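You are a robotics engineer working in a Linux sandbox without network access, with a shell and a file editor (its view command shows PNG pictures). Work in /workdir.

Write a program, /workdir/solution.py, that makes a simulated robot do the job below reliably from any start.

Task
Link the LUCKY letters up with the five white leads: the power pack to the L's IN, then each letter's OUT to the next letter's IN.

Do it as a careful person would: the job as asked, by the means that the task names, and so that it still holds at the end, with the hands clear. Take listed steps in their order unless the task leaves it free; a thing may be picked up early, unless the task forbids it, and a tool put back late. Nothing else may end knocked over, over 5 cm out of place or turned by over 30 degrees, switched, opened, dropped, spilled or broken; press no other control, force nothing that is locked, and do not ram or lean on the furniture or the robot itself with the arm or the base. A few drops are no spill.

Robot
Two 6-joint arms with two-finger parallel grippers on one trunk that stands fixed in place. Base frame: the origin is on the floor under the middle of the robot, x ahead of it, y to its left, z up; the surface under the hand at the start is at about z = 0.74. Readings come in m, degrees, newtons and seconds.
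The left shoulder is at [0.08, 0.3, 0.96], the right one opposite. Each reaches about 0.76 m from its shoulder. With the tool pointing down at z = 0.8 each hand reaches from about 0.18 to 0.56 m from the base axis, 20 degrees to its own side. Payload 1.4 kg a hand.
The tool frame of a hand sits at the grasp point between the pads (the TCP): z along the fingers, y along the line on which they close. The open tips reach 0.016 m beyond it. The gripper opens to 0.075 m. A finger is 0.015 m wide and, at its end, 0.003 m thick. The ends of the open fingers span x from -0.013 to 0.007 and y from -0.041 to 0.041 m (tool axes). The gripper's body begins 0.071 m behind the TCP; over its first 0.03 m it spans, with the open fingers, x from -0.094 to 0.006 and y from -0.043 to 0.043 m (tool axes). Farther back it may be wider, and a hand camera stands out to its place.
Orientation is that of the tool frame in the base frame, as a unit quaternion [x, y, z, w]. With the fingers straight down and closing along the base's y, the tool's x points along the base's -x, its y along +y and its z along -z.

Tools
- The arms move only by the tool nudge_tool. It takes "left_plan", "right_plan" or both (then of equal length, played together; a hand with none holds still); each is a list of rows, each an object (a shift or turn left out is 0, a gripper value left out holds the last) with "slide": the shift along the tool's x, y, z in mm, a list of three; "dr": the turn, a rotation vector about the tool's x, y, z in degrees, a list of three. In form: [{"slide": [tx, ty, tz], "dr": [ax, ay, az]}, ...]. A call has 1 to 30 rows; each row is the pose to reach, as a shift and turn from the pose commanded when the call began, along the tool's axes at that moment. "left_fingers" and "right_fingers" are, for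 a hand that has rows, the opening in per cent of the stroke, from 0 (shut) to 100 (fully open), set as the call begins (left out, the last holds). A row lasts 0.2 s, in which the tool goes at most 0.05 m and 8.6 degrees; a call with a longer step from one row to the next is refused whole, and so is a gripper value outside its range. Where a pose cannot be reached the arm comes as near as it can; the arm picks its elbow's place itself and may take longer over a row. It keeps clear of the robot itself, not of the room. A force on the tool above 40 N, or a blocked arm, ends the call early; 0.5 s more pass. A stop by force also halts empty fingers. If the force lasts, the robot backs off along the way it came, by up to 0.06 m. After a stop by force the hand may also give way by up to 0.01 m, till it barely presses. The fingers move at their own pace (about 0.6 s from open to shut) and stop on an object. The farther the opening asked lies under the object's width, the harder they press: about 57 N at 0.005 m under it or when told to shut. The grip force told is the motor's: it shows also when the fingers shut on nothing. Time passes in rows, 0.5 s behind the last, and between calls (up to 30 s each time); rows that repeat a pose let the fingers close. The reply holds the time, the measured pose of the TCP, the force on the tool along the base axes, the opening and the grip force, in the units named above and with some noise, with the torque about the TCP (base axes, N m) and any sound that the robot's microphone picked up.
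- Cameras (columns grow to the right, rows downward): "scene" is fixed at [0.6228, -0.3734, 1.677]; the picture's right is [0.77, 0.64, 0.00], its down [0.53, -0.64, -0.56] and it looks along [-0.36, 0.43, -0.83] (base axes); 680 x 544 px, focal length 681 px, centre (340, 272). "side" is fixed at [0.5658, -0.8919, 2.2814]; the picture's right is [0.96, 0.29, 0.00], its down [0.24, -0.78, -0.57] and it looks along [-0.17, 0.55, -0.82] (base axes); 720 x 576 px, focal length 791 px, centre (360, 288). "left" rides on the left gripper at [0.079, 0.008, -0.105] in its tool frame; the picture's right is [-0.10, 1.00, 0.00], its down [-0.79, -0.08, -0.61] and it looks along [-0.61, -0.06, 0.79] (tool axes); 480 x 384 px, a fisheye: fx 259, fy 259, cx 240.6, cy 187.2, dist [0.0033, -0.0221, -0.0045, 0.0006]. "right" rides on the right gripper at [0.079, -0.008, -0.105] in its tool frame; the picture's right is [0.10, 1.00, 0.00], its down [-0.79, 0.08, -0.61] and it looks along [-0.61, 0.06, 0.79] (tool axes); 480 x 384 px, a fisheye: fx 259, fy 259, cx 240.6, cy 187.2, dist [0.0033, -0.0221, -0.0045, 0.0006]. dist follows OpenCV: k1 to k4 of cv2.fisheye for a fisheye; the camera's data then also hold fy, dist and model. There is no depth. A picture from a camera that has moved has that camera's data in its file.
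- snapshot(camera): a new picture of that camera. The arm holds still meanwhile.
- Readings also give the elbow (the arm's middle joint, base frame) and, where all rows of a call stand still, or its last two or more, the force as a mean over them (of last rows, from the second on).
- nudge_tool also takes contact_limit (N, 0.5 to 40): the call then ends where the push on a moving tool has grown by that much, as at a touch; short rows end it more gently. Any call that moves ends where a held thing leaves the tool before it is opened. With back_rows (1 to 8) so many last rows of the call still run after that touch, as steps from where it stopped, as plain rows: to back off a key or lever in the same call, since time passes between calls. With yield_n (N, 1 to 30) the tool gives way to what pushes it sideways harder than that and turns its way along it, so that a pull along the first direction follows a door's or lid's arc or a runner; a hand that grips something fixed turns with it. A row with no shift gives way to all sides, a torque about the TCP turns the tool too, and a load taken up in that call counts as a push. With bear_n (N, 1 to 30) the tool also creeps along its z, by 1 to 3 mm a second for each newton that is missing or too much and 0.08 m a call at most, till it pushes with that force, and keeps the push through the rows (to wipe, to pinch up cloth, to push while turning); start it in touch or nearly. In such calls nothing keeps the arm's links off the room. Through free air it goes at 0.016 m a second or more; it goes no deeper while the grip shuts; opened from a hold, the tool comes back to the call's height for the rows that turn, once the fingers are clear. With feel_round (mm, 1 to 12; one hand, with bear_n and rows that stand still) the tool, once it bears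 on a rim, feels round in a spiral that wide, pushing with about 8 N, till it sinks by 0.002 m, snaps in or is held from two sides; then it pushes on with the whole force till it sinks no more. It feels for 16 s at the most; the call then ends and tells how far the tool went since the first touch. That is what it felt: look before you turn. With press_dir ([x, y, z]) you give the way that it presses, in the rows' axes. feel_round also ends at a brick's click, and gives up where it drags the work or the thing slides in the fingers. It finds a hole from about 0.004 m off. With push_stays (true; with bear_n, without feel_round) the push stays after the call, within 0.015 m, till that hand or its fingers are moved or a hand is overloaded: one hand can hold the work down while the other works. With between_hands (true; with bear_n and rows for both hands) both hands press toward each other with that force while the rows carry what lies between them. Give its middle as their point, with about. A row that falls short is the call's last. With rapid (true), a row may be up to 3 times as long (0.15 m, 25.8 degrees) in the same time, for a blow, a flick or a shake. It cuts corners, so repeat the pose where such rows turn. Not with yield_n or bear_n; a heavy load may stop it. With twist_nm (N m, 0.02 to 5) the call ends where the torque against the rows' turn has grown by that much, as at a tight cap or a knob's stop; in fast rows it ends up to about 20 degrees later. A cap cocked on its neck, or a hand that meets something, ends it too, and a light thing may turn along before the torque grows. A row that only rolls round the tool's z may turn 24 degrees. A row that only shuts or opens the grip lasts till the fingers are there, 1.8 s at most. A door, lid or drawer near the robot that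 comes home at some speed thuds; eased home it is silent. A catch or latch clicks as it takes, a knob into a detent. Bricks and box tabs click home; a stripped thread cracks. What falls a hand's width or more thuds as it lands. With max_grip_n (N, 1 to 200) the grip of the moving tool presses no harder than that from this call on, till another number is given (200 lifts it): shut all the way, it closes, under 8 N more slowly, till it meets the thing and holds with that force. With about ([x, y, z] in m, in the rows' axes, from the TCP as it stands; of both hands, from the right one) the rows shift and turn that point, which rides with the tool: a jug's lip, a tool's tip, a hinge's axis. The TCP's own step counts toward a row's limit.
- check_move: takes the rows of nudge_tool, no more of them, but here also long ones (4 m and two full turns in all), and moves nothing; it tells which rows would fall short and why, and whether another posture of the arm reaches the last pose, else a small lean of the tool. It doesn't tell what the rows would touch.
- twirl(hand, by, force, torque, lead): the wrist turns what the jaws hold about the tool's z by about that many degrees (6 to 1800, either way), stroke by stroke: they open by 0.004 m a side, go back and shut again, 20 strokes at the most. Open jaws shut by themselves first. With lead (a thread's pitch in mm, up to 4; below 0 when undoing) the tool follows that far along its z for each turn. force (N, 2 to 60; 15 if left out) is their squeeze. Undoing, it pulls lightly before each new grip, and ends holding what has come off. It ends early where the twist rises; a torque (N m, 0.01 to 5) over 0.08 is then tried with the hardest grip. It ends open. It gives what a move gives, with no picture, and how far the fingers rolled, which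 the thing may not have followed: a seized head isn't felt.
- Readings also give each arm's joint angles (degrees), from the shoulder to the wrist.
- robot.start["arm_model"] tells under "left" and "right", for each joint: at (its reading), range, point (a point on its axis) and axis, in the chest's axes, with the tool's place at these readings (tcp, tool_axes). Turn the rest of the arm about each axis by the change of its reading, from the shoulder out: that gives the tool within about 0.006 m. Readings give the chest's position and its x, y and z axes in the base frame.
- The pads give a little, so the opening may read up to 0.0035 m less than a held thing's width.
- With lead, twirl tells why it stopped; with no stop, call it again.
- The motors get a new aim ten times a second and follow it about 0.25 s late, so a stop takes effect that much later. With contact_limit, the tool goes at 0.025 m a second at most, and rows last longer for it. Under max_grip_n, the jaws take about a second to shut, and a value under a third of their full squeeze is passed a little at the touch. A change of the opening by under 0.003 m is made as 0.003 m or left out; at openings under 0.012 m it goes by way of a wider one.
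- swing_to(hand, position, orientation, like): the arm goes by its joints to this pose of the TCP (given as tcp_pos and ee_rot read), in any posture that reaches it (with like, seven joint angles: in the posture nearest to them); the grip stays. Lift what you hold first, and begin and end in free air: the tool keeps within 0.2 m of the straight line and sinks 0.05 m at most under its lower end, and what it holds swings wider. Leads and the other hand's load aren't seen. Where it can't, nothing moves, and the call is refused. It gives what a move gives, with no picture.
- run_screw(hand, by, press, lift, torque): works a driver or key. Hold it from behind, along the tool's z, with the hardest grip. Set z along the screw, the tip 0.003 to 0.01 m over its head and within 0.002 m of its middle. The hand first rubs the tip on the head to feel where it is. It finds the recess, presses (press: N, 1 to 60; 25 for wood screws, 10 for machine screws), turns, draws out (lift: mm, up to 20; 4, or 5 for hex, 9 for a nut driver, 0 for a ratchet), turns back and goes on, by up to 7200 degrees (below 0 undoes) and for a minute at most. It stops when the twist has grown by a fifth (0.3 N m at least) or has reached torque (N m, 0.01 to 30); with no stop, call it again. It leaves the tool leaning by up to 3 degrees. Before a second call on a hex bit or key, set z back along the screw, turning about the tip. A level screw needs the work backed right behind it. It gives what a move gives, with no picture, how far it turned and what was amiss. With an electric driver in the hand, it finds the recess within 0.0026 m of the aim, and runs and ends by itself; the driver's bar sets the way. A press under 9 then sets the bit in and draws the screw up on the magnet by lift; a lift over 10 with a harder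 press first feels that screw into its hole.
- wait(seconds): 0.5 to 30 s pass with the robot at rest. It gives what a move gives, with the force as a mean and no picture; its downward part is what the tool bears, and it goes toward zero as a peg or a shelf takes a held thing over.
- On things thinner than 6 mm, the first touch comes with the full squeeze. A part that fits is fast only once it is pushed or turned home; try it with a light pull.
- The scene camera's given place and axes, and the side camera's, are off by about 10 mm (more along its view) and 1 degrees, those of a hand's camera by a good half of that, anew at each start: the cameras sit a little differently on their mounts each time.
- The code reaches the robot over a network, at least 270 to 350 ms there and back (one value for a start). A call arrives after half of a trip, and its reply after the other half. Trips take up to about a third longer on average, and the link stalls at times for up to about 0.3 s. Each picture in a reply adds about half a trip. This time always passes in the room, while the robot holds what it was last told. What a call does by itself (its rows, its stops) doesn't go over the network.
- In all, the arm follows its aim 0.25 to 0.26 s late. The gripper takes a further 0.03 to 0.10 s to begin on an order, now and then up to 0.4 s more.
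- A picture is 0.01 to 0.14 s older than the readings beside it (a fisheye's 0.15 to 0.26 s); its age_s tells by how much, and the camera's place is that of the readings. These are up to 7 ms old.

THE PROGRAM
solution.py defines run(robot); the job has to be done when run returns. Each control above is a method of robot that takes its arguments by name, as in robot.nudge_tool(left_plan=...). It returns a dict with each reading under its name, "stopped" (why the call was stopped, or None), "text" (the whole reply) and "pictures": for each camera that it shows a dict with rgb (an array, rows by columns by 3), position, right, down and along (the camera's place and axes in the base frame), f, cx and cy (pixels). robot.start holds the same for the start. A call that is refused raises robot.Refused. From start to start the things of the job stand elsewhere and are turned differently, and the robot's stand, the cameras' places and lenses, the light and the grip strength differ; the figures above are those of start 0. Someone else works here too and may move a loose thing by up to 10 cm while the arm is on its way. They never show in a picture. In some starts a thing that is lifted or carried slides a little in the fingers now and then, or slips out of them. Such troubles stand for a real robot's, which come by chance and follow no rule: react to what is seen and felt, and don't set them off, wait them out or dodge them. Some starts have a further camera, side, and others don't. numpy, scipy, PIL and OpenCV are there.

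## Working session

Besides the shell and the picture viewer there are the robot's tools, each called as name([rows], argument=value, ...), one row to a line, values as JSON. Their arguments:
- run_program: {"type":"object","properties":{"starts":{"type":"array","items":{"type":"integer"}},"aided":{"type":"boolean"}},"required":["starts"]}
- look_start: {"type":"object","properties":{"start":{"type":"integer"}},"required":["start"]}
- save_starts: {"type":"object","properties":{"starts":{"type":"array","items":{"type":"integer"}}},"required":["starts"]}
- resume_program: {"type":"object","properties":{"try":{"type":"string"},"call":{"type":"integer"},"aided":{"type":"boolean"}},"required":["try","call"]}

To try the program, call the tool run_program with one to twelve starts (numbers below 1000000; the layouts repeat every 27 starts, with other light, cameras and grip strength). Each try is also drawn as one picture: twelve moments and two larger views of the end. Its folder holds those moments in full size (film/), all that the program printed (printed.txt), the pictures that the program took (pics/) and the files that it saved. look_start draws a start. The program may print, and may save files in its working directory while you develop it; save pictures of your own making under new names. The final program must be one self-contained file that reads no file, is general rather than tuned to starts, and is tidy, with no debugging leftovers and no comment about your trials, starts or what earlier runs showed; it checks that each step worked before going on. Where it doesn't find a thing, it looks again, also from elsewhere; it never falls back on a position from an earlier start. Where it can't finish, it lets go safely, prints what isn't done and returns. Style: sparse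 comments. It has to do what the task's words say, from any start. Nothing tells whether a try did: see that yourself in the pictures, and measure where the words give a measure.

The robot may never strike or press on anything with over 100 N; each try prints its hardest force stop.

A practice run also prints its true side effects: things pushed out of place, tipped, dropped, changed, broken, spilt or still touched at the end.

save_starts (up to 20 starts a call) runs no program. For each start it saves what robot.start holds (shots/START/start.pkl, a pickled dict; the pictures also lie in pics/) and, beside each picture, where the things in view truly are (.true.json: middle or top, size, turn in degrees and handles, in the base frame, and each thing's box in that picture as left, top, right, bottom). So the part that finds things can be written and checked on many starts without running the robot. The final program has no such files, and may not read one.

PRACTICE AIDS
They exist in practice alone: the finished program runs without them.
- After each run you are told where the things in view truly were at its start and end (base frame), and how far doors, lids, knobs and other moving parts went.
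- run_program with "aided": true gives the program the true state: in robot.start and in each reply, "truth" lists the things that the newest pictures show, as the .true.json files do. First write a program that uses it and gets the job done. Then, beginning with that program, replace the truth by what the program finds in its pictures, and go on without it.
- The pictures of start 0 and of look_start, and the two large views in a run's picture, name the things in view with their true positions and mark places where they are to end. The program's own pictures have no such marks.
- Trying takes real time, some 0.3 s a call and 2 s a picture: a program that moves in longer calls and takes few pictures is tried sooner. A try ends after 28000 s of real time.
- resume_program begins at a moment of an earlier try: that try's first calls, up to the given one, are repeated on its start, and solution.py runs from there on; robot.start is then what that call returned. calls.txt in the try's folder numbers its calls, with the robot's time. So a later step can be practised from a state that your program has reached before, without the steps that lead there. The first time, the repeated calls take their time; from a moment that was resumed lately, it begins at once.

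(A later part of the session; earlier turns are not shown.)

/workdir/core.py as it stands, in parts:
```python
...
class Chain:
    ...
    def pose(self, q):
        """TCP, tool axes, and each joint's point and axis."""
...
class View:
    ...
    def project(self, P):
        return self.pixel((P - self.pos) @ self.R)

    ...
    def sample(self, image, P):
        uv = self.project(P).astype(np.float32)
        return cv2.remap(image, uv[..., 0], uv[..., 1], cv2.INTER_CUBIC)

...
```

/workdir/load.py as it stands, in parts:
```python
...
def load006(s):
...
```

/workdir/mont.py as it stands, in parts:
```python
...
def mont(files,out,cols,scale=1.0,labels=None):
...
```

```bash
cd /workdir && cat mot.py && cat solution.py && cat t2.py load.py && ls runs runs/*
```

```text
import numpy as np,pickle
from scipy.spatial.transform import Rotation as Rot
np.set_printoptions(suppress=True,linewidth=200,precision=2)
LOG=[]
def dump(): pickle.dump(LOG,open('log.pkl','wb'))
JOINTS=[0,1,3,4,5,6]
FRICTION=np.radians([0.25,1.15,0.7,0.62,0.65,0.56])
def rot(v):
    a=np.sqrt(v[0]*v[0]+v[1]*v[1]+v[2]*v[2])
    if a<1e-12: return np.eye(3)
    x,y,z=v[0]/a,v[1]/a,v[2]/a;K=np.array([[0,-z,y],[z,0,-x],[-y,x,0]])
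    return np.eye(3)+np.sin(a)*K+(1-np.cos(a))*K@K
def log(R): return Rot.from_matrix(R).as_rotvec()
def tool(yaw,tilt): return rot([0,0,np.radians(yaw)])@rot([0,-np.radians(tilt),0])@np.diag([-1.,1,-1])
class Chain:
    def __init__(s,m,chest):
        s.zero=np.radians(m['at'])[JOINTS];s.pt=np.array(m['point'])[JOINTS]+chest;a=np.array(m['axis'])[JOINTS];s.ax=a/np.linalg.norm(a,axis=1)[:,None]
        s.tcp=np.array(m['tcp'])+chest;s.R=Rot.from_matrix(np.array(m['tool_axes']).T).as_matrix();s.range=np.radians(m['range'])[JOINTS]
    def fk(s,q,jac=False):
        R=np.eye(3);t=np.zeros(3);P=[];A=[]
        for pt,ax,a in zip(s.pt,s.ax,q-s.zero):
            P.append(R@pt+t);A.append(R@ax);r=rot(ax*a);t=t+R@(pt-r@pt);R=R@r
        p=R@s.tcp+t
        if jac: return p,R@s.R,np.r_[np.cross(A,p-np.array(P)).T,np.array(A).T]
        return p,R@s.R
    def ik(s,p,R,q,n=30):
        for _ in range(n):
            p0,R0,J=s.fk(q,True);e=np.r_[p-p0,log(R@R0.T)]
            if np.abs(e).max()<1e-6: break
            d=np.linalg.solve(J.T@J+1e-6*np.eye(6),J.T@e);q=q+d/max(1,np.abs(d).max()/0.3)
        return q
class Hand:
    def __init__(s,robot,h):
        s.robot=robot;s.h=h;s.ch=Chain(robot.start['arm_model'][h],np.array(robot.start['chest position']))
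        s.read(robot.start);s.cp,s.cR=s.p,s.R;s.qc=s.q.copy();s.up=FRICTION.copy();s.dn=-FRICTION.copy()
    def read(s,r):
        h=s.h;s.r=r;s.p=np.array(r[h+'_tcp_pos']);s.R=Rot.from_quat(r[h+'_ee_rot']).as_matrix()
        s.q=s.ch.ik(s.p,s.R,np.radians(r[h+'_joint angles'])[JOINTS],3);s.F=np.array(r[h+'_ft_force']);s.gap=r[h+'_finger_gap']
    def send(s,poses,fingers=None,tag='',**kw):
        rows=[{'slide':list(s.cR.T@(p-s.cp)*1000),'dr':list(np.degrees(log(s.cR.T@R)))} for p,R in poses]
        if fingers is not None: kw[s.h+'_fingers']=fingers
        r=s.robot.nudge_tool(**{s.h+'_plan':rows},**kw);q0=s.q;s.read(r)
        if r['stopped']: s.cp,s.cR=s.p,s.R;print('STOP',r['stopped'])
        else: s.cp,s.cR=poses[-1]
        s.qc=s.ch.ik(s.cp,s.cR,s.q);e=s.qc-s.q;d=s.q-q0
        s.moved=d
        LOG.append(dict(tag=tag,h=s.h,q=s.q,qc=s.qc,r={k:v for k,v in r.items() if k!='pictures'}))
        return r
    def learn(s):
        e=s.qc-s.q;d=s.moved;t=np.radians(0.12)
        s.up=np.where(d>t,e,np.maximum(s.up,e));s.dn=np.where(d<-t,e,np.minimum(s.dn,e))
        s.dn=np.where(d>t,np.minimum(s.dn,s.up-FRICTION),s.dn);s.up=np.where(d<-t,np.maximum(s.up,s.dn+FRICTION),s.up)
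    def line(s,p,R,step=0.03,turn=6):
        w=log(s.cR.T@R);n=int(max(1,np.ceil(np.linalg.norm(p-s.cp)/step),np.ceil(np.degrees(np.linalg.norm(w))/turn)))
        return [(s.cp+(p-s.cp)*k/n,s.cR@rot(w*k/n)) for k in range(1,n+1)]
    def go(s,p,R,step=0.03,hold=1,**kw):
        p=np.array(p,float);q=s.ch.ik(p,R,s.q);d=q-s.q
        s.up=FRICTION.copy();s.dn=-FRICTION.copy()
        poses=s.line(*s.ch.fk(q+FRICTION*np.clip(d/np.radians(.3),-1,1)),step)
        s.send(poses+poses[-1:]*hold,**kw);s.learn()
    def step(s,p,R,gain=1,dead=0.05,**kw):
        d=s.ch.ik(p,R,s.q)-s.q;t=np.radians(dead)
        e=np.where(d>t,s.up+gain*d,np.where(d<-t,s.dn+gain*d,np.clip(s.qc-s.q,.7*s.dn+.3*s.up,.3*s.dn+.7*s.up)))
        s.send(s.line(*s.ch.fk(s.q+e)),**kw);s.learn()
    def err(s,p,R): return np.r_[(s.p-p)*1000,np.degrees(log(s.R@R.T))]
    def snap(s,c=None):
        r=s.robot.snapshot(camera=c or s.h);LOG.append(dict(tag='snap',h=s.h,cam=c or s.h,q=s.q,qc=s.qc,gap=s.gap,r=r));return r['pictures'][c or s.h]
import sys; sys.path.insert(0,'/workdir')
from mot import *
def run(robot):
    LOG.append(dict(tag='start',r=robot.start))
    f=open('out.txt','w');P=lambda *a:print(*a,file=f)
    A=Hand(robot,'left');R=tool(0,42)
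    A.go([0.36,0.2,0.85],R,fingers=0,hold=3)
    for p in([0.40,0.15,0.80],[0.402,0.148,0.801],[0.405,0.149,0.799],[0.42,0.05,0.80],[0.425,0.05,0.80],[0.43,0.05,0.80]):
        p=np.array(p)
        if np.linalg.norm(p-A.p)>0.02: A.go(p,R);P('go',A.err(p,R))
        for k in range(6):
            A.step(p,R,gain=.8);P('  ',A.err(p,R),np.degrees(A.moved),np.degrees(A.qc-A.q))
    A.go([0.41,0.135,0.80],R);A.go([0.42,0.135,0.785],R)
    for k in range(16):
        A.send([(A.cp+[0.005,0,0],A.cR)]*2,tag='push');P('push',A.p*1000,np.degrees(log(A.R@R.T)),A.F,A.r['left_wrist_torque'],np.degrees(A.qc-A.q))
        if k%4==3:A.snap()
        if A.F[0]<-28: break
    A.go([0.40,0.135,0.80],R)
    dump();f.close()
from load import *
import time
for s in(0,1,2,3,7,9):
    V=load006(s);S=Survey();S.views=V[:5]+V[21:26];t=time.time();ok=S.find_row();print(s,ok,S.trials,S.x[24:]*1000,'%.1fs'%(time.time()-t))
    for v in V:
        if v not in S.views: S.measure(v,0.012);S.views.append(v);S.fit(1)
    for v in V: S.measure(v)
    S.fit();m=np.concatenate([v.miss for v in V if v.rings]);sl=np.degrees([v.slack for v in V if len(v.rings)>2])
    print('   n',len(m),'miss',np.percentile(m,[50,90,99]),'slack',sl.std(0),'row',S.x[24:]*1000,np.sqrt(np.diag(S.cov))[24:]*1000)
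    for h in('left','right'):
        x=S.x[S.block(h)];print('   ',np.degrees(x[:9]),x[9:]*1000,'sd',np.degrees(np.sqrt(np.diag(S.cov))[S.block(h)][:9]),np.sqrt(np.diag(S.cov))[S.block(h)][9:]*1000)
    pickle.dump((S,V),open(f'cal{s}.pkl','wb'))
import pickle,core
from core import *
np.set_printoptions(suppress=True,linewidth=200,precision=2)
def load006(s):
    L=pickle.load(open(f'runs/006_start{s}/log.pkl','rb'));st=L[0]['r']
    ch={h:Chain(st['arm_model'][h],np.array(st['chest position'])) for h in('left','right')};V=[]
    for k,e in enumerate(L):
        if e['tag']=='snap':
            h=e['cam'];r=L[k-1]['r'];q=ch[h].solve(np.array(r[h+'_tcp_pos']),Rotation.from_quat(r[h+'_ee_rot']).as_matrix(),np.radians(r[h+'_joint angles'])[JOINTS])
            v=View(e['r']['pictures'][h],h,ch[h],q,r[h+'_finger_gap']);v.truth=e['r']['truth'];v.qc=ch[h].solve(L[k-1]['p'],L[k-1]['R'],q);V.append(v)
    return V
runs:
003_start0
004_start0
005_start0
006_start0
006_start1
006_start2
006_start3
006_start7
006_start9
007_start0

runs/003_start0:
calls.txt
film
film.png
pics
printed.txt
solution.py

runs/004_start0:
calls.txt
film
film.png
pics
printed.txt
solution.py

runs/005_start0:
calls.txt
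film
film.png
log.pkl
pics
printed.txt
solution.py

runs/006_start0:
calls.txt
film
film.png
log.pkl
pics
printed.txt
solution.py

runs/006_start1:
calls.txt
film
film.png
log.pkl
pics
printed.txt
solution.py

runs/006_start2:
calls.txt
film
film.png
log.pkl
pics
printed.txt
solution.py

runs/006_start3:
calls.txt
film
film.png
log.pkl
pics
printed.txt
solution.py

runs/006_start7:
calls.txt
film
film.png
log.pkl
pics
printed.txt
solution.py

runs/006_start9:
calls.txt
film
film.png
log.pkl
pics
printed.txt
solution.py

runs/007_start0:
calls.txt
film
film.png
log.pkl
out.txt
pics
printed.txt
solution.py
```

View /workdir/start0/pics/000_scene.png

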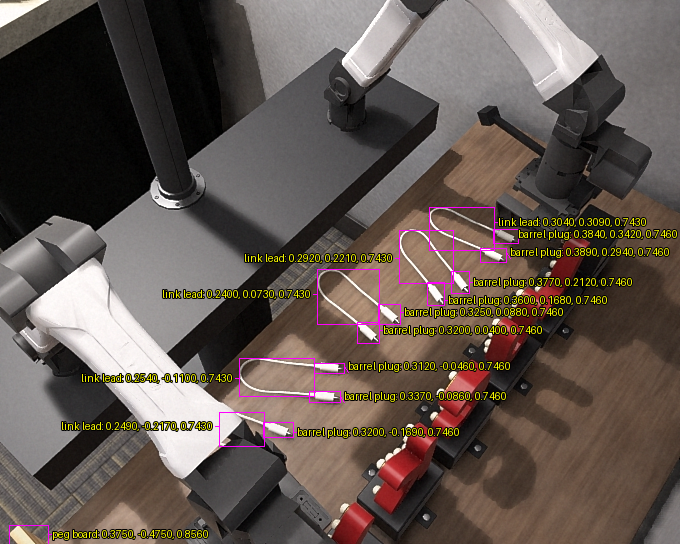

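```bash
cd /workdir && cat runs/006_start0/solution.py && cat mont.py geo.py && ls runs/006_start0/pics | head -50 && ls runs/007_start0/pics && python3 -c "
import pickle
s=pickle.load(open('shots/0/start.pkl','rb'))
print(s.keys()); print(s['arm_model']['left'])
" && cat shots/0/*/000_left.true.json 2>/dev/null | head -50; ls shots/0
```

```text
import sys; sys.path.insert(0,'/workdir')
from dev import *
def run(robot):
    LOG.append(dict(tag='start',r=robot.start))
    for h,sg in(('left',1),('right',-1)):
        A=H(robot,h)
        for (x,y,z,yaw,tilt,f) in [(0.33,0.3,0.88,0,0,100),(0.30,0.2,0.88,0,-15,0),(0.33,0.1,0.88,0,0,0),(0.33,0.0,0.88,0,0,0),(0.33,-0.1,0.88,0,10,0),(0.36,-0.05,0.83,0,35,100),(0.36,0.05,0.83,-20,35,100),(0.36,0.15,0.83,20,35,100),(0.36,0.25,0.83,0,35,100),
              (0.42,0.3,0.79,0,42,100),(0.42,0.2,0.79,0,42,100),(0.42,0.1,0.79,0,42,100),(0.42,0.0,0.79,0,42,100),(0.42,-0.08,0.79,0,42,100),(0.42,0.0,0.79,0,42,100),(0.42,0.1,0.79,0,42,100),(0.42,0.2,0.79,0,42,100),(0.33,0.2,0.79,0,42,100),(0.36,0.2,0.79,30,42,100),(0.36,0.2,0.79,-30,42,100),(0.33,0.3,0.88,0,0,100)]:
            A.go(np.array([x,y*sg,z]),tool(yaw*sg,tilt),hold=3,fingers=f); A.snap()
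    dump()
import sys,cv2,numpy as np
def mont(files,out,cols,scale=1.0,labels=None):
    ims=[cv2.imread(f) if isinstance(f,str) else f for f in files]
    ims=[cv2.resize(i,None,fx=scale,fy=scale,interpolation=cv2.INTER_AREA if scale<1 else cv2.INTER_CUBIC) for i in ims]
    h=max(i.shape[0] for i in ims); w=max(i.shape[1] for i in ims)
    rows=(len(ims)+cols-1)//cols
    M=np.zeros((rows*h,cols*w,3),np.uint8)
    for k,i in enumerate(ims):
        if i.ndim==2: i=cv2.cvtColor(i,cv2.COLOR_GRAY2BGR)
        r,c=divmod(k,cols); M[r*h:r*h+i.shape[0],c*w:c*w+i.shape[1]]=i
        t=labels[k] if labels else (files[k][-22:] if isinstance(files[k],str) else str(k))
        cv2.putText(M,str(t),(c*w+3,r*h+14),0,0.45,(0,255,255),1)
    cv2.imwrite(out,M)
if __name__=='__main__':
    mont(sys.argv[4:],sys.argv[1],int(sys.argv[2]),float(sys.argv[3]))
import numpy as np,cv2
def project(p,P):
    P=np.asarray(P,float)
    R=np.array([p['right'],p['down'],p['along']]); q=(P-np.array(p['position']))@R.T
    if p.get('model')=='fisheye':
        r=np.hypot(q[...,0],q[...,1]); th=np.arctan2(r,q[...,2]); k=p['dist']
        t2=th*th; td=th*(1+t2*(k[0]+t2*(k[1]+t2*(k[2]+t2*k[3])))); s=td/np.maximum(r,1e-12)
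        return np.stack([p['f']*s*q[...,0]+p['cx'],p['fy']*s*q[...,1]+p['cy']],-1)
    return np.stack([p['f']*q[...,0]/q[...,2]+p['cx'],p['f']*q[...,1]/q[...,2]+p['cy']],-1)
def ortho(p,z=0.745,xr=(0.15,0.7),yr=(-0.55,0.55),res=0.001):
    xs=np.arange(xr[1],xr[0],-res); ys=np.arange(yr[1],yr[0],-res)
    X,Y=np.meshgrid(xs,ys,indexing='ij'); uv=project(p,np.stack([X,Y,np.full_like(X,z)],-1)).astype(np.float32)
    return cv2.remap(np.ascontiguousarray(p['rgb'][...,::-1]),uv[...,0],uv[...,1],cv2.INTER_CUBIC)
000_left.json
000_left.png
000_right.json
000_right.png
000_scene.json
000_scene.png
000_side.json
000_side.png
002_left.json
002_left.png
004_left.json
004_left.png
007_left.json
007_left.png
010_left.json
010_left.png
012_left.json
012_left.png
015_left.json
015_left.png
017_left.json
017_left.png
020_left.json
020_left.png
022_left.json
022_left.png
025_left.json
025_left.png
027_left.json
027_left.png
030_left.json
030_left.png
032_left.json
032_left.png
035_left.json
035_left.png
037_left.json
037_left.png
040_left.json
040_left.png
042_left.json
042_left.png
045_left.json
045_left.png
047_left.json
047_left.png
050_left.json
050_left.png
052_left.json
052_left.png
000_left.json
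000_left.png
000_right.json
000_right.png
000_scene.json
000_scene.png
000_side.json
000_side.png
055_left.json
055_left.png
061_left.json
061_left.png
067_left.json
067_left.png
dict_keys(['stopped', 'text', 'time', 'left_tcp_pos', 'left_ee_rot', 'left_ft_force', 'left_wrist_torque', 'left_finger_gap', 'left_gripper_force', 'left_joint angles', 'left_elbow', 'right_tcp_pos', 'right_ee_rot', 'right_ft_force', 'right_wrist_torque', 'right_finger_gap', 'right_gripper_force', 'right_joint angles', 'right_elbow', 'chest position', 'chest axes', 'pictures', 'arm_model'])
{'at': [0.13, 26.84, 0.0, 93.54, 59.58, 90.56, -0.57], 'range': [[-148.0, 173.0], [-88.0, 118.0], [0.0, 0.0], [2.0, 175.0], [-88.0, 88.0], [2.0, 178.0], [-118.0, 118.0]], 'point': [[0.06, 0.3, -0.0409], [0.08, 0.2999, 0.0], [0.08, 0.2999, 0.0], [0.1992, 0.2997, 0.2356], [0.4409, 0.2991, 0.1634], [0.4804, 0.299, 0.0895], [0.441, 0.2995, 0.0541]], 'axis': [[0.0, 0.0, -1.0], [0.0023, 1.0, 0.0], [0.0, 0.0, 0.0], [0.0023, 1.0, 0.0], [0.0023, 1.0, 0.0], [1.0, -0.0023, 0.0008], [-0.0008, -0.0098, 1.0]], 'slides': [False, False, False, False, False, False, False], 'tcp': [0.3971, 0.3013, -0.0769], 'tool_axes': [[-0.9999, 0.0122, -0.0007], [0.0121, 0.9999, 0.0098], [0.0008, 0.0098, -1.0]]}
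{"time_s": 0.0, "things": [{"name": "link lead", "centre": [0.304, 0.309, 0.743], "corners": [[0.362, 0.34, 0.746], [0.257, 0.322, 0.742], [0.26, 0.291, 0.742], [0.368, 0.292, 0.746]], "top_z": 0.746, "box": [174, -49, 269, 73]}, {"name": "barrel plug", "centre": [0.384, 0.342, 0.746], "size": [0.012, 0.012, 0.046], "yaw": -83.0, "tilt": 90, "foot_top_z": [0.74, 0.752], "box": [262, 55, 282, 101]}, {"name": "barrel plug", "centre": [0.389, 0.294, 0.746], "size": [0.012, 0.012, 0.046], "yaw": -83.0, "tilt": 90, "foot_top_z": [0.74, 0.752], "box": [211, 68, 233, 114]}, {"name": "link lead", "centre": [0.292, 0.221, 0.743], "corners": [[0.256, 0.255, 0.742], [0.245, 0.226, 0.742], [0.34, 0.176, 0.746], [0.358, 0.22, 0.746]], "top_z": 0.746, "box": [82, -42, 169, 86]}, {"name": "barrel plug", "centre": [0.377, 0.212, 0.746], "size": [0.012, 0.012, 0.046], "yaw": -112.0, "tilt": 90, "foot_top_z": [0.74, 0.752], "box": [131, 75, 149, 122]}, {"name": "barrel plug", "centre": [0.36, 0.168, 0.746], "size": [0.012, 0.012, 0.046], "yaw": -112.0, "tilt": 90, "foot_top_z": [0.74, 0.752], "box": [87, 70, 108, 117]}, {"name": "link lead", "centre": [0.24, 0.073, 0.743], "corners": [[0.197, 0.096, 0.742], [0.193, 0.065, 0.742], [0.298, 0.043, 0.746], [0.304, 0.09, 0.746]], "top_z": 0.746, "box": [-28, -42, 81, 102]}, {"name": "barrel plug", "centre": [0.325, 0.088, 0.746], "size": [0.012, 0.012, 0.046], "yaw": -96.0, "tilt": 90, "foot_top_z": [0.74, 0.752], "box": [21, 64, 51, 113]}, {"name": "barrel plug", "centre": [0.32, 0.04, 0.746], "size": [0.012, 0.012, 0.046], "yaw": -96.0, "tilt": 90, "foot_top_z": [0.74, 0.752], "box": [0, 75, 26, 121]}, {"name": "link lead", "centre": [0.254, -0.11, 0.743], "corners": [[0.294, -0.057, 0.746], [0.206, -0.119, 0.742], [0.223, -0.145, 0.742], [0.319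, -0.098, 0.746]], "top_z": 0.746, "box": [-38, 88, -20, 134]}, {"name": "barrel plug", "centre": [0.312, -0.046, 0.746], "size": [0.012, 0.012, 0.046], "yaw": -58.0, "tilt": 90, "foot_top_z": [0.74, 0.752], "box": [-30, 96, -4, 133]}, {"name": "barrel plug", "centre": [0.337, -0.086, 0.746], "size": [0.012, 0.012, 0.046], "yaw": -58.0, "tilt": 90, "foot_top_z": [0.74, 0.752], "box": [-32, 122, -11, 152]}, {"name": "link lead", "centre": [0.249, -0.217, 0.743], "corners": [[0.299, -0.175, 0.746], [0.2, -0.215, 0.742], [0.21, -0.244, 0.742], [0.315, -0.221, 0.746]], "top_z": 0.746}, {"name": "barrel plug", "centre": [0.32, -0.169, 0.746], "size": [0.012, 0.012, 0.046], "yaw": -72.0, "tilt": 90, "foot_top_z": [0.74, 0.752], "box": [-40, 139, -34, 154]}, {"name": "barrel plug", "centre": [0.335, -0.214, 0.746], "size": [0.012, 0.012, 0.046], "yaw": -72.0, "tilt": 90, "foot_top_z": [0.74, 0.752], "box": [-41, 158, -38, 166]}, {"name": "peg board", "centre": [0.375, -0.475, 0.856], "size": [0.26, 0.216, 0.012], "yaw": 0.0, "tilt": 90, "foot_top_z": [0.748, 0.964]}]}pics
start.pkl
```

```bash
cd /workdir && ls runs/006_start0/pics/*.png | tr '\n' ' ' && python3 mont.py v/a.png 3 1 runs/006_start0/pics/002_left.png runs/006_start0/pics/004_left.png runs/006_start0/pics/017_left.png runs/006_start0/pics/027_left.png runs/006_start0/pics/045_left.png runs/007_start0/pics/067_left.png; ls runs/005_start0/pics/*.png
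```

```text
runs/006_start0/pics/000_left.png runs/006_start0/pics/000_right.png runs/006_start0/pics/000_scene.png runs/006_start0/pics/000_side.png runs/006_start0/pics/002_left.png runs/006_start0/pics/004_left.png runs/006_start0/pics/007_left.png runs/006_start0/pics/010_left.png runs/006_start0/pics/012_left.png runs/006_start0/pics/015_left.png runs/006_start0/pics/017_left.png runs/006_start0/pics/020_left.png runs/006_start0/pics/022_left.png runs/006_start0/pics/025_left.png runs/006_start0/pics/027_left.png runs/006_start0/pics/030_left.png runs/006_start0/pics/032_left.png runs/006_start0/pics/035_left.png runs/006_start0/pics/037_left.png runs/006_start0/pics/040_left.png runs/006_start0/pics/042_left.png runs/006_start0/pics/045_left.png runs/006_start0/pics/047_left.png runs/006_start0/pics/050_left.png runs/006_start0/pics/052_left.png runs/006_start0/pics/055_right.png runs/006_start0/pics/057_right.png runs/006_start0/pics/060_right.png runs/006_start0/pics/062_right.png runs/006_start0/pics/065_right.png runs/006_start0/pics/067_right.png runs/006_start0/pics/070_right.png runs/006_start0/pics/072_right.png runs/006_start0/pics/075_right.png runs/006_start0/pics/077_right.png runs/006_start0/pics/080_right.png runs/006_start0/pics/082_right.png runs/006_start0/pics/085_right.png runs/006_start0/pics/087_right.png runs/006_start0/pics/090_right.png runs/006_start0/pics/092_right.png runs/006_start0/pics/095_right.png runs/006_start0/pics/097_right.png runs/006_start0/pics/099_right.png runs/006_start0/pics/102_right.png runs/006_start0/pics/105_right.png runs/005_start0/pics/000_left.png
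runs/005_start0/pics/000_right.png
runs/005_start0/pics/000_scene.png
runs/005_start0/pics/000_side.png
runs/005_start0/pics/006_left.png
runs/005_start0/pics/011_right.png
runs/005_start0/pics/017_left.png
runs/005_start0/pics/018_right.png
runs/005_start0/pics/021_left.png
runs/005_start0/pics/022_right.png
runs/005_start0/pics/024_left.png
runs/005_start0/pics/025_right.png
runs/005_start0/pics/027_left.png
runs/005_start0/pics/028_right.png
runs/005_start0/pics/031_left.png
runs/005_start0/pics/032_right.png
runs/005_start0/pics/034_left.png
runs/005_start0/pics/035_right.png
runs/005_start0/pics/038_left.png
runs/005_start0/pics/039_right.png
runs/005_start0/pics/041_left.png
runs/005_start0/pics/042_right.png
```

View /workdir/v/a.png

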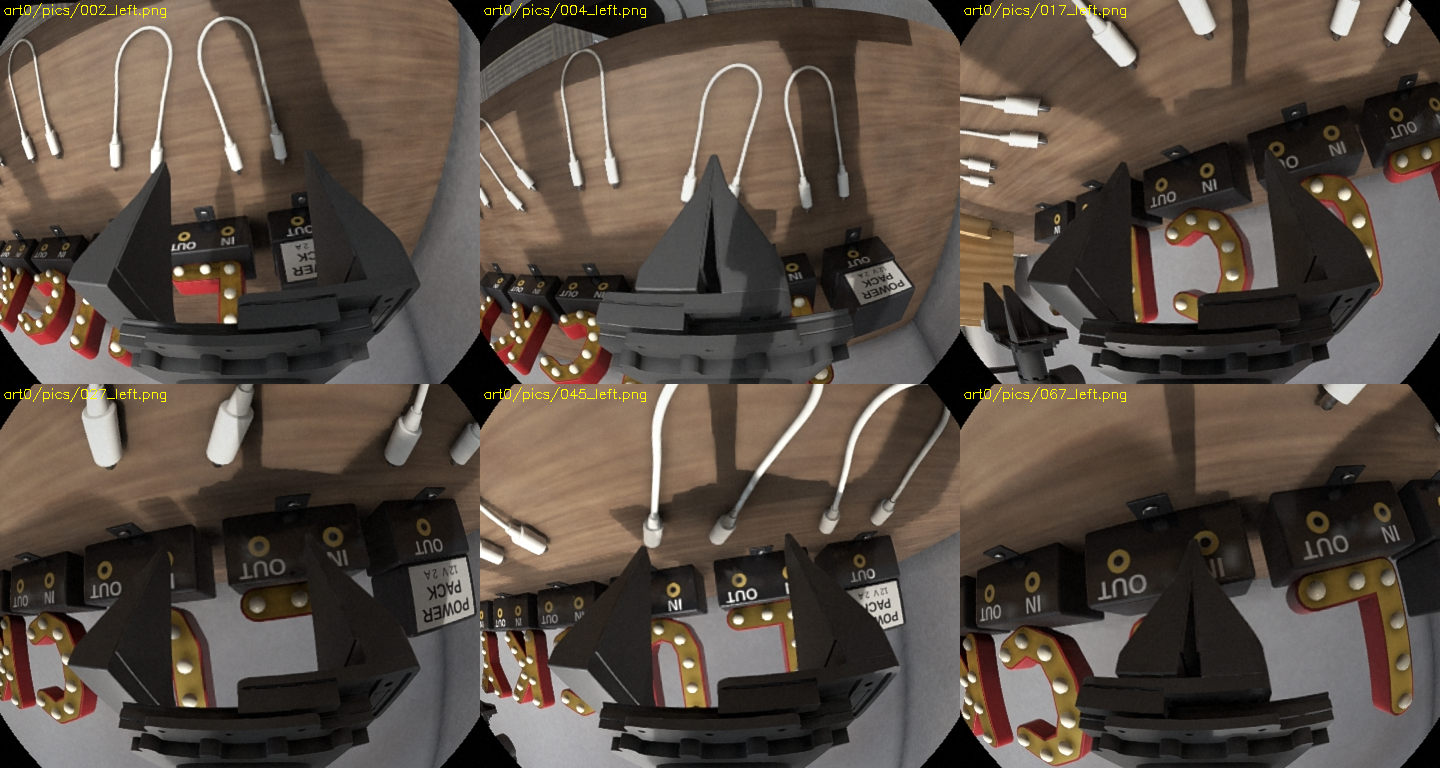

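```bash
cd /workdir && cat > t3.py <<'E'
from load import *
from mont import mont
ims=[];lab=[]
for s in(0,1,2,3,7,9):
    V=load006(s)
    for h in('left','right'):
        W=[v for v in V if v.side==h];v=W[0]
        p,R=v.chain.pose(v.q)[:2]
        for sg in(-1,1):
            uv=v.project(p+R@[0.007,sg*0.039,0.016]);u,w=np.round(uv).astype(int)
            im=cv2.resize(v.rgb[w-25:w+35,u-25:u+25,::-1],None,fx=4,fy=4,interpolation=cv2.INTER_CUBIC);cv2.circle(im,(102,102),2,(0,0,255),-1)
            ims.append(im);lab.append(f'{s}{h[0]} {u},{w}')
mont(ims,'v/a.png',8,1,lab)
E
python3 t3.py; python3 t2.py; python3 mont.py v/b.png 3 1 runs/005_start0/pics/0{24,27,31,34,38,41}_left.png
```

```text
0 True ([(41, 10), (29, 7), (12, 6), (15, 7), (29, 7)], 55) [456.87 356.44   3.94] 1.9s
   n 244 miss [0.1  0.23 0.52] slack [0.1  0.07 0.04 0.05 0.07 0.06] row [460.78 361.32   6.82] [1.42 1.56 2.95]
    [ 0.33  0.64  0.41  1.73  1.71 -1.97 -0.12 -0.04 -0.04] [4.08 2.1  3.6 ] sd [0.18 0.18 0.2  0.18 0.24 0.5  0.21 0.35 0.41] [1.3  0.94 1.02]
    [ 0.13  0.67  0.5   0.7  -0.56  5.89 -0.3  -0.19  0.  ] [ 3.25  6.68 10.19] sd [0.18 0.19 0.22 0.2  0.25 0.5  0.23 0.35 0.41] [1.34 1.03 1.01]
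1 True ([(56, 10), (40, 7), (18, 7), (30, 6), (23, 6)], 56) [511.34 254.89  -2.28] 1.9s
   n 237 miss [0.08 0.18 0.29] slack [0.1  0.07 0.04 0.05 0.06 0.06] row [510.27 256.47   1.18] [1.34 1.74 3.14]
    [ 0.32  0.88 -0.02  2.74  0.52 -0.96  0.17 -0.29 -0.12] [-3.6   1.2  -5.46] sd [0.18 0.19 0.22 0.2  0.24 0.5  0.22 0.35 0.41] [1.38 1.17 1.18]
    [ 0.54  0.66  0.27  1.74  0.77  0.94  0.51  0.02 -0.03] [ 4.01  5.49 -0.43] sd [0.19 0.19 0.22 0.19 0.23 0.5  0.21 0.34 0.41] [1.29 1.02 1.13]
2 True ([(64, 10), (41, 7), (23, 9), (27, 5), (49, 7)], 64) [475.47 204.26   2.36] 1.6s
   n 252 miss [0.1  0.22 0.41] slack [0.1  0.06 0.04 0.05 0.07 0.05] row [481.25 201.07 -11.56] [1.18 1.61 2.99]
    [ 0.79  0.52  0.18 -3.04  0.43 -0.26 -0.17  0.42  0.29] [ 2.5   0.26 10.56] sd [0.18 0.2  0.24 0.22 0.26 0.5  0.23 0.36 0.41] [1.38 1.06 1.06]
    [-0.32  0.74  0.05 -0.77  0.8   1.8   0.62  0.16  0.15] [ 2.33 -0.65  3.27] sd [0.18 0.18 0.2  0.18 0.24 0.5  0.2  0.34 0.41] [1.3  0.93 1.01]
3 True ([(58, 10), (40, 8), (39, 7), (16, 6), (24, 4)], 58) [520.18 253.92  -1.33] 1.7s
   n 255 miss [0.09 0.21 0.43] slack [0.09 0.06 0.03 0.04 0.06 0.05] row [516.46 264.03  14.78] [1.35 1.77 3.14]
    [-1.1   0.94 -0.25  1.77 -0.94 -2.42 -0.09 -0.15 -0.05] [ 0.99  3.72 -7.64] sd [0.18 0.19 0.23 0.2  0.24 0.5  0.22 0.35 0.41] [1.37 1.17 1.16]
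    [ 1.3   0.44  0.32 -1.4   0.8   3.76  0.09 -0.21 -0.12] [  4.54   0.83 -10.99] sd [0.18 0.19 0.22 0.19 0.23 0.5  0.21 0.34 0.41] [1.36 1.07 1.13]
7 True ([(40, 10), (32, 9), (38, 10), (32, 8), (30, 7)], 59) [471.97 215.19 -17.14] 1.6s
   n 160 miss [0.13 0.26 3.5 ] slack [0.08 0.1  0.07 0.07 0.07 0.07] row [470.51 205.22 -14.06] [1.56 1.8  3.59]
    [ 1.09  0.49  0.77 -2.58  0.01  5.78  0.44  0.33  0.83] [-40.03   2.61 -14.27] sd [0.21 0.24 0.3  0.28 0.31 0.51 0.32 0.37 0.42] [1.74 1.5  1.35]
    [-0.58  1.08  0.09  1.61 -0.08  1.81 -0.25 -0.12 -0.07] [ 1.94  4.35 -8.8 ] sd [0.21 0.2  0.24 0.2  0.25 0.5  0.21 0.35 0.41] [1.39 1.16 1.05]
9 True ([(65, 10), (46, 7), (44, 7), (23, 6), (25, 4)], 65) [523.27 256.17   1.63] 1.6s
   n 256 miss [0.08 0.2  0.45] slack [0.09 0.05 0.04 0.04 0.06 0.05] row [525.07 258.91   1.01] [1.32 1.78 3.11]
    [ 0.53  0.41  0.17 -0.89  1.76 -1.49  0.11  0.05  0.02] [ 2.85  0.93 -1.84] sd [0.18 0.2  0.23 0.2  0.24 0.5  0.22 0.35 0.41] [1.37 1.16 1.16]
    [ 0.21  0.52  0.24 -1.51  0.01  2.06  0.1  -0.26 -0.2 ] [3.94 1.31 4.07] sd [0.19 0.19 0.22 0.19 0.24 0.5  0.21 0.35 0.41] [1.3  1.02 1.14]
```

View /workdir/v/a.png

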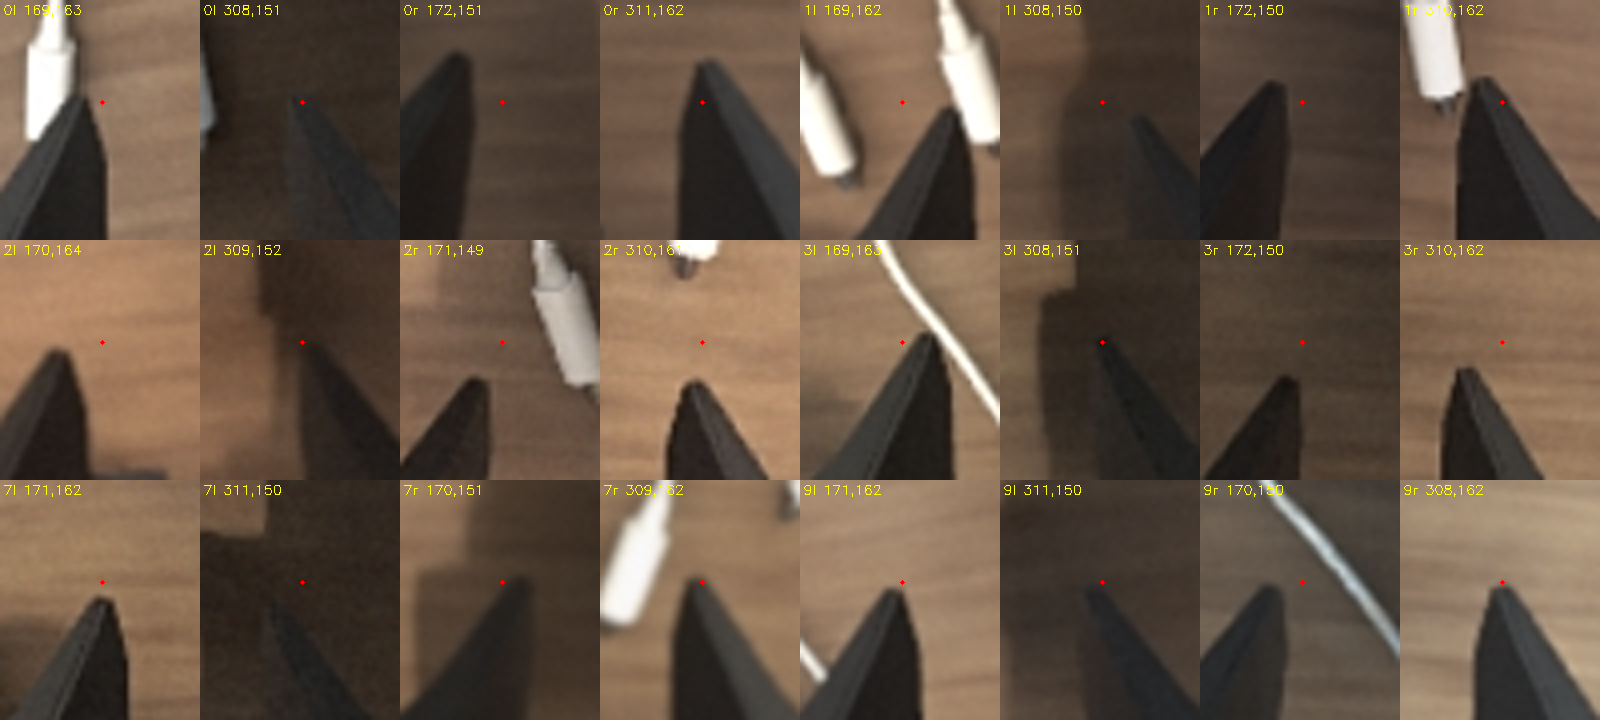

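```bash
cd /workdir && cat > t3.py <<'E'
from load import *
from mont import mont
ims=[];lab=[]
for s in(0,1,2,3,7,9):
    V=load006(s)
    for h in('left','right'):
        W=[v for v in V if v.side==h];W=[W[k] for k in(0,17,18,19,20)];v=W[0]
        M=np.max([cv2.GaussianBlur(w.rgb[...,0]-0.7*w.rgb[...,2],(0,0),0.6) for w in W],0).astype(np.float32)
        p,R=v.chain.pose(v.q)[:2]
        for sg in(-1,1):
            z,y=np.mgrid[0.036:-0.024:-0.00025,0.015:0.065:0.00025]
            P=p+np.stack([0*y+0.007,sg*y,z],-1)@R.T
            im=v.sample(M,P);ims.append(np.clip(im*2.5,0,255).astype(np.uint8));lab.append(f'{s}{h[0]}')
mont(ims,'v/a.png',8,1,lab)
E
python3 t3.py
```

```text
(no output)
```

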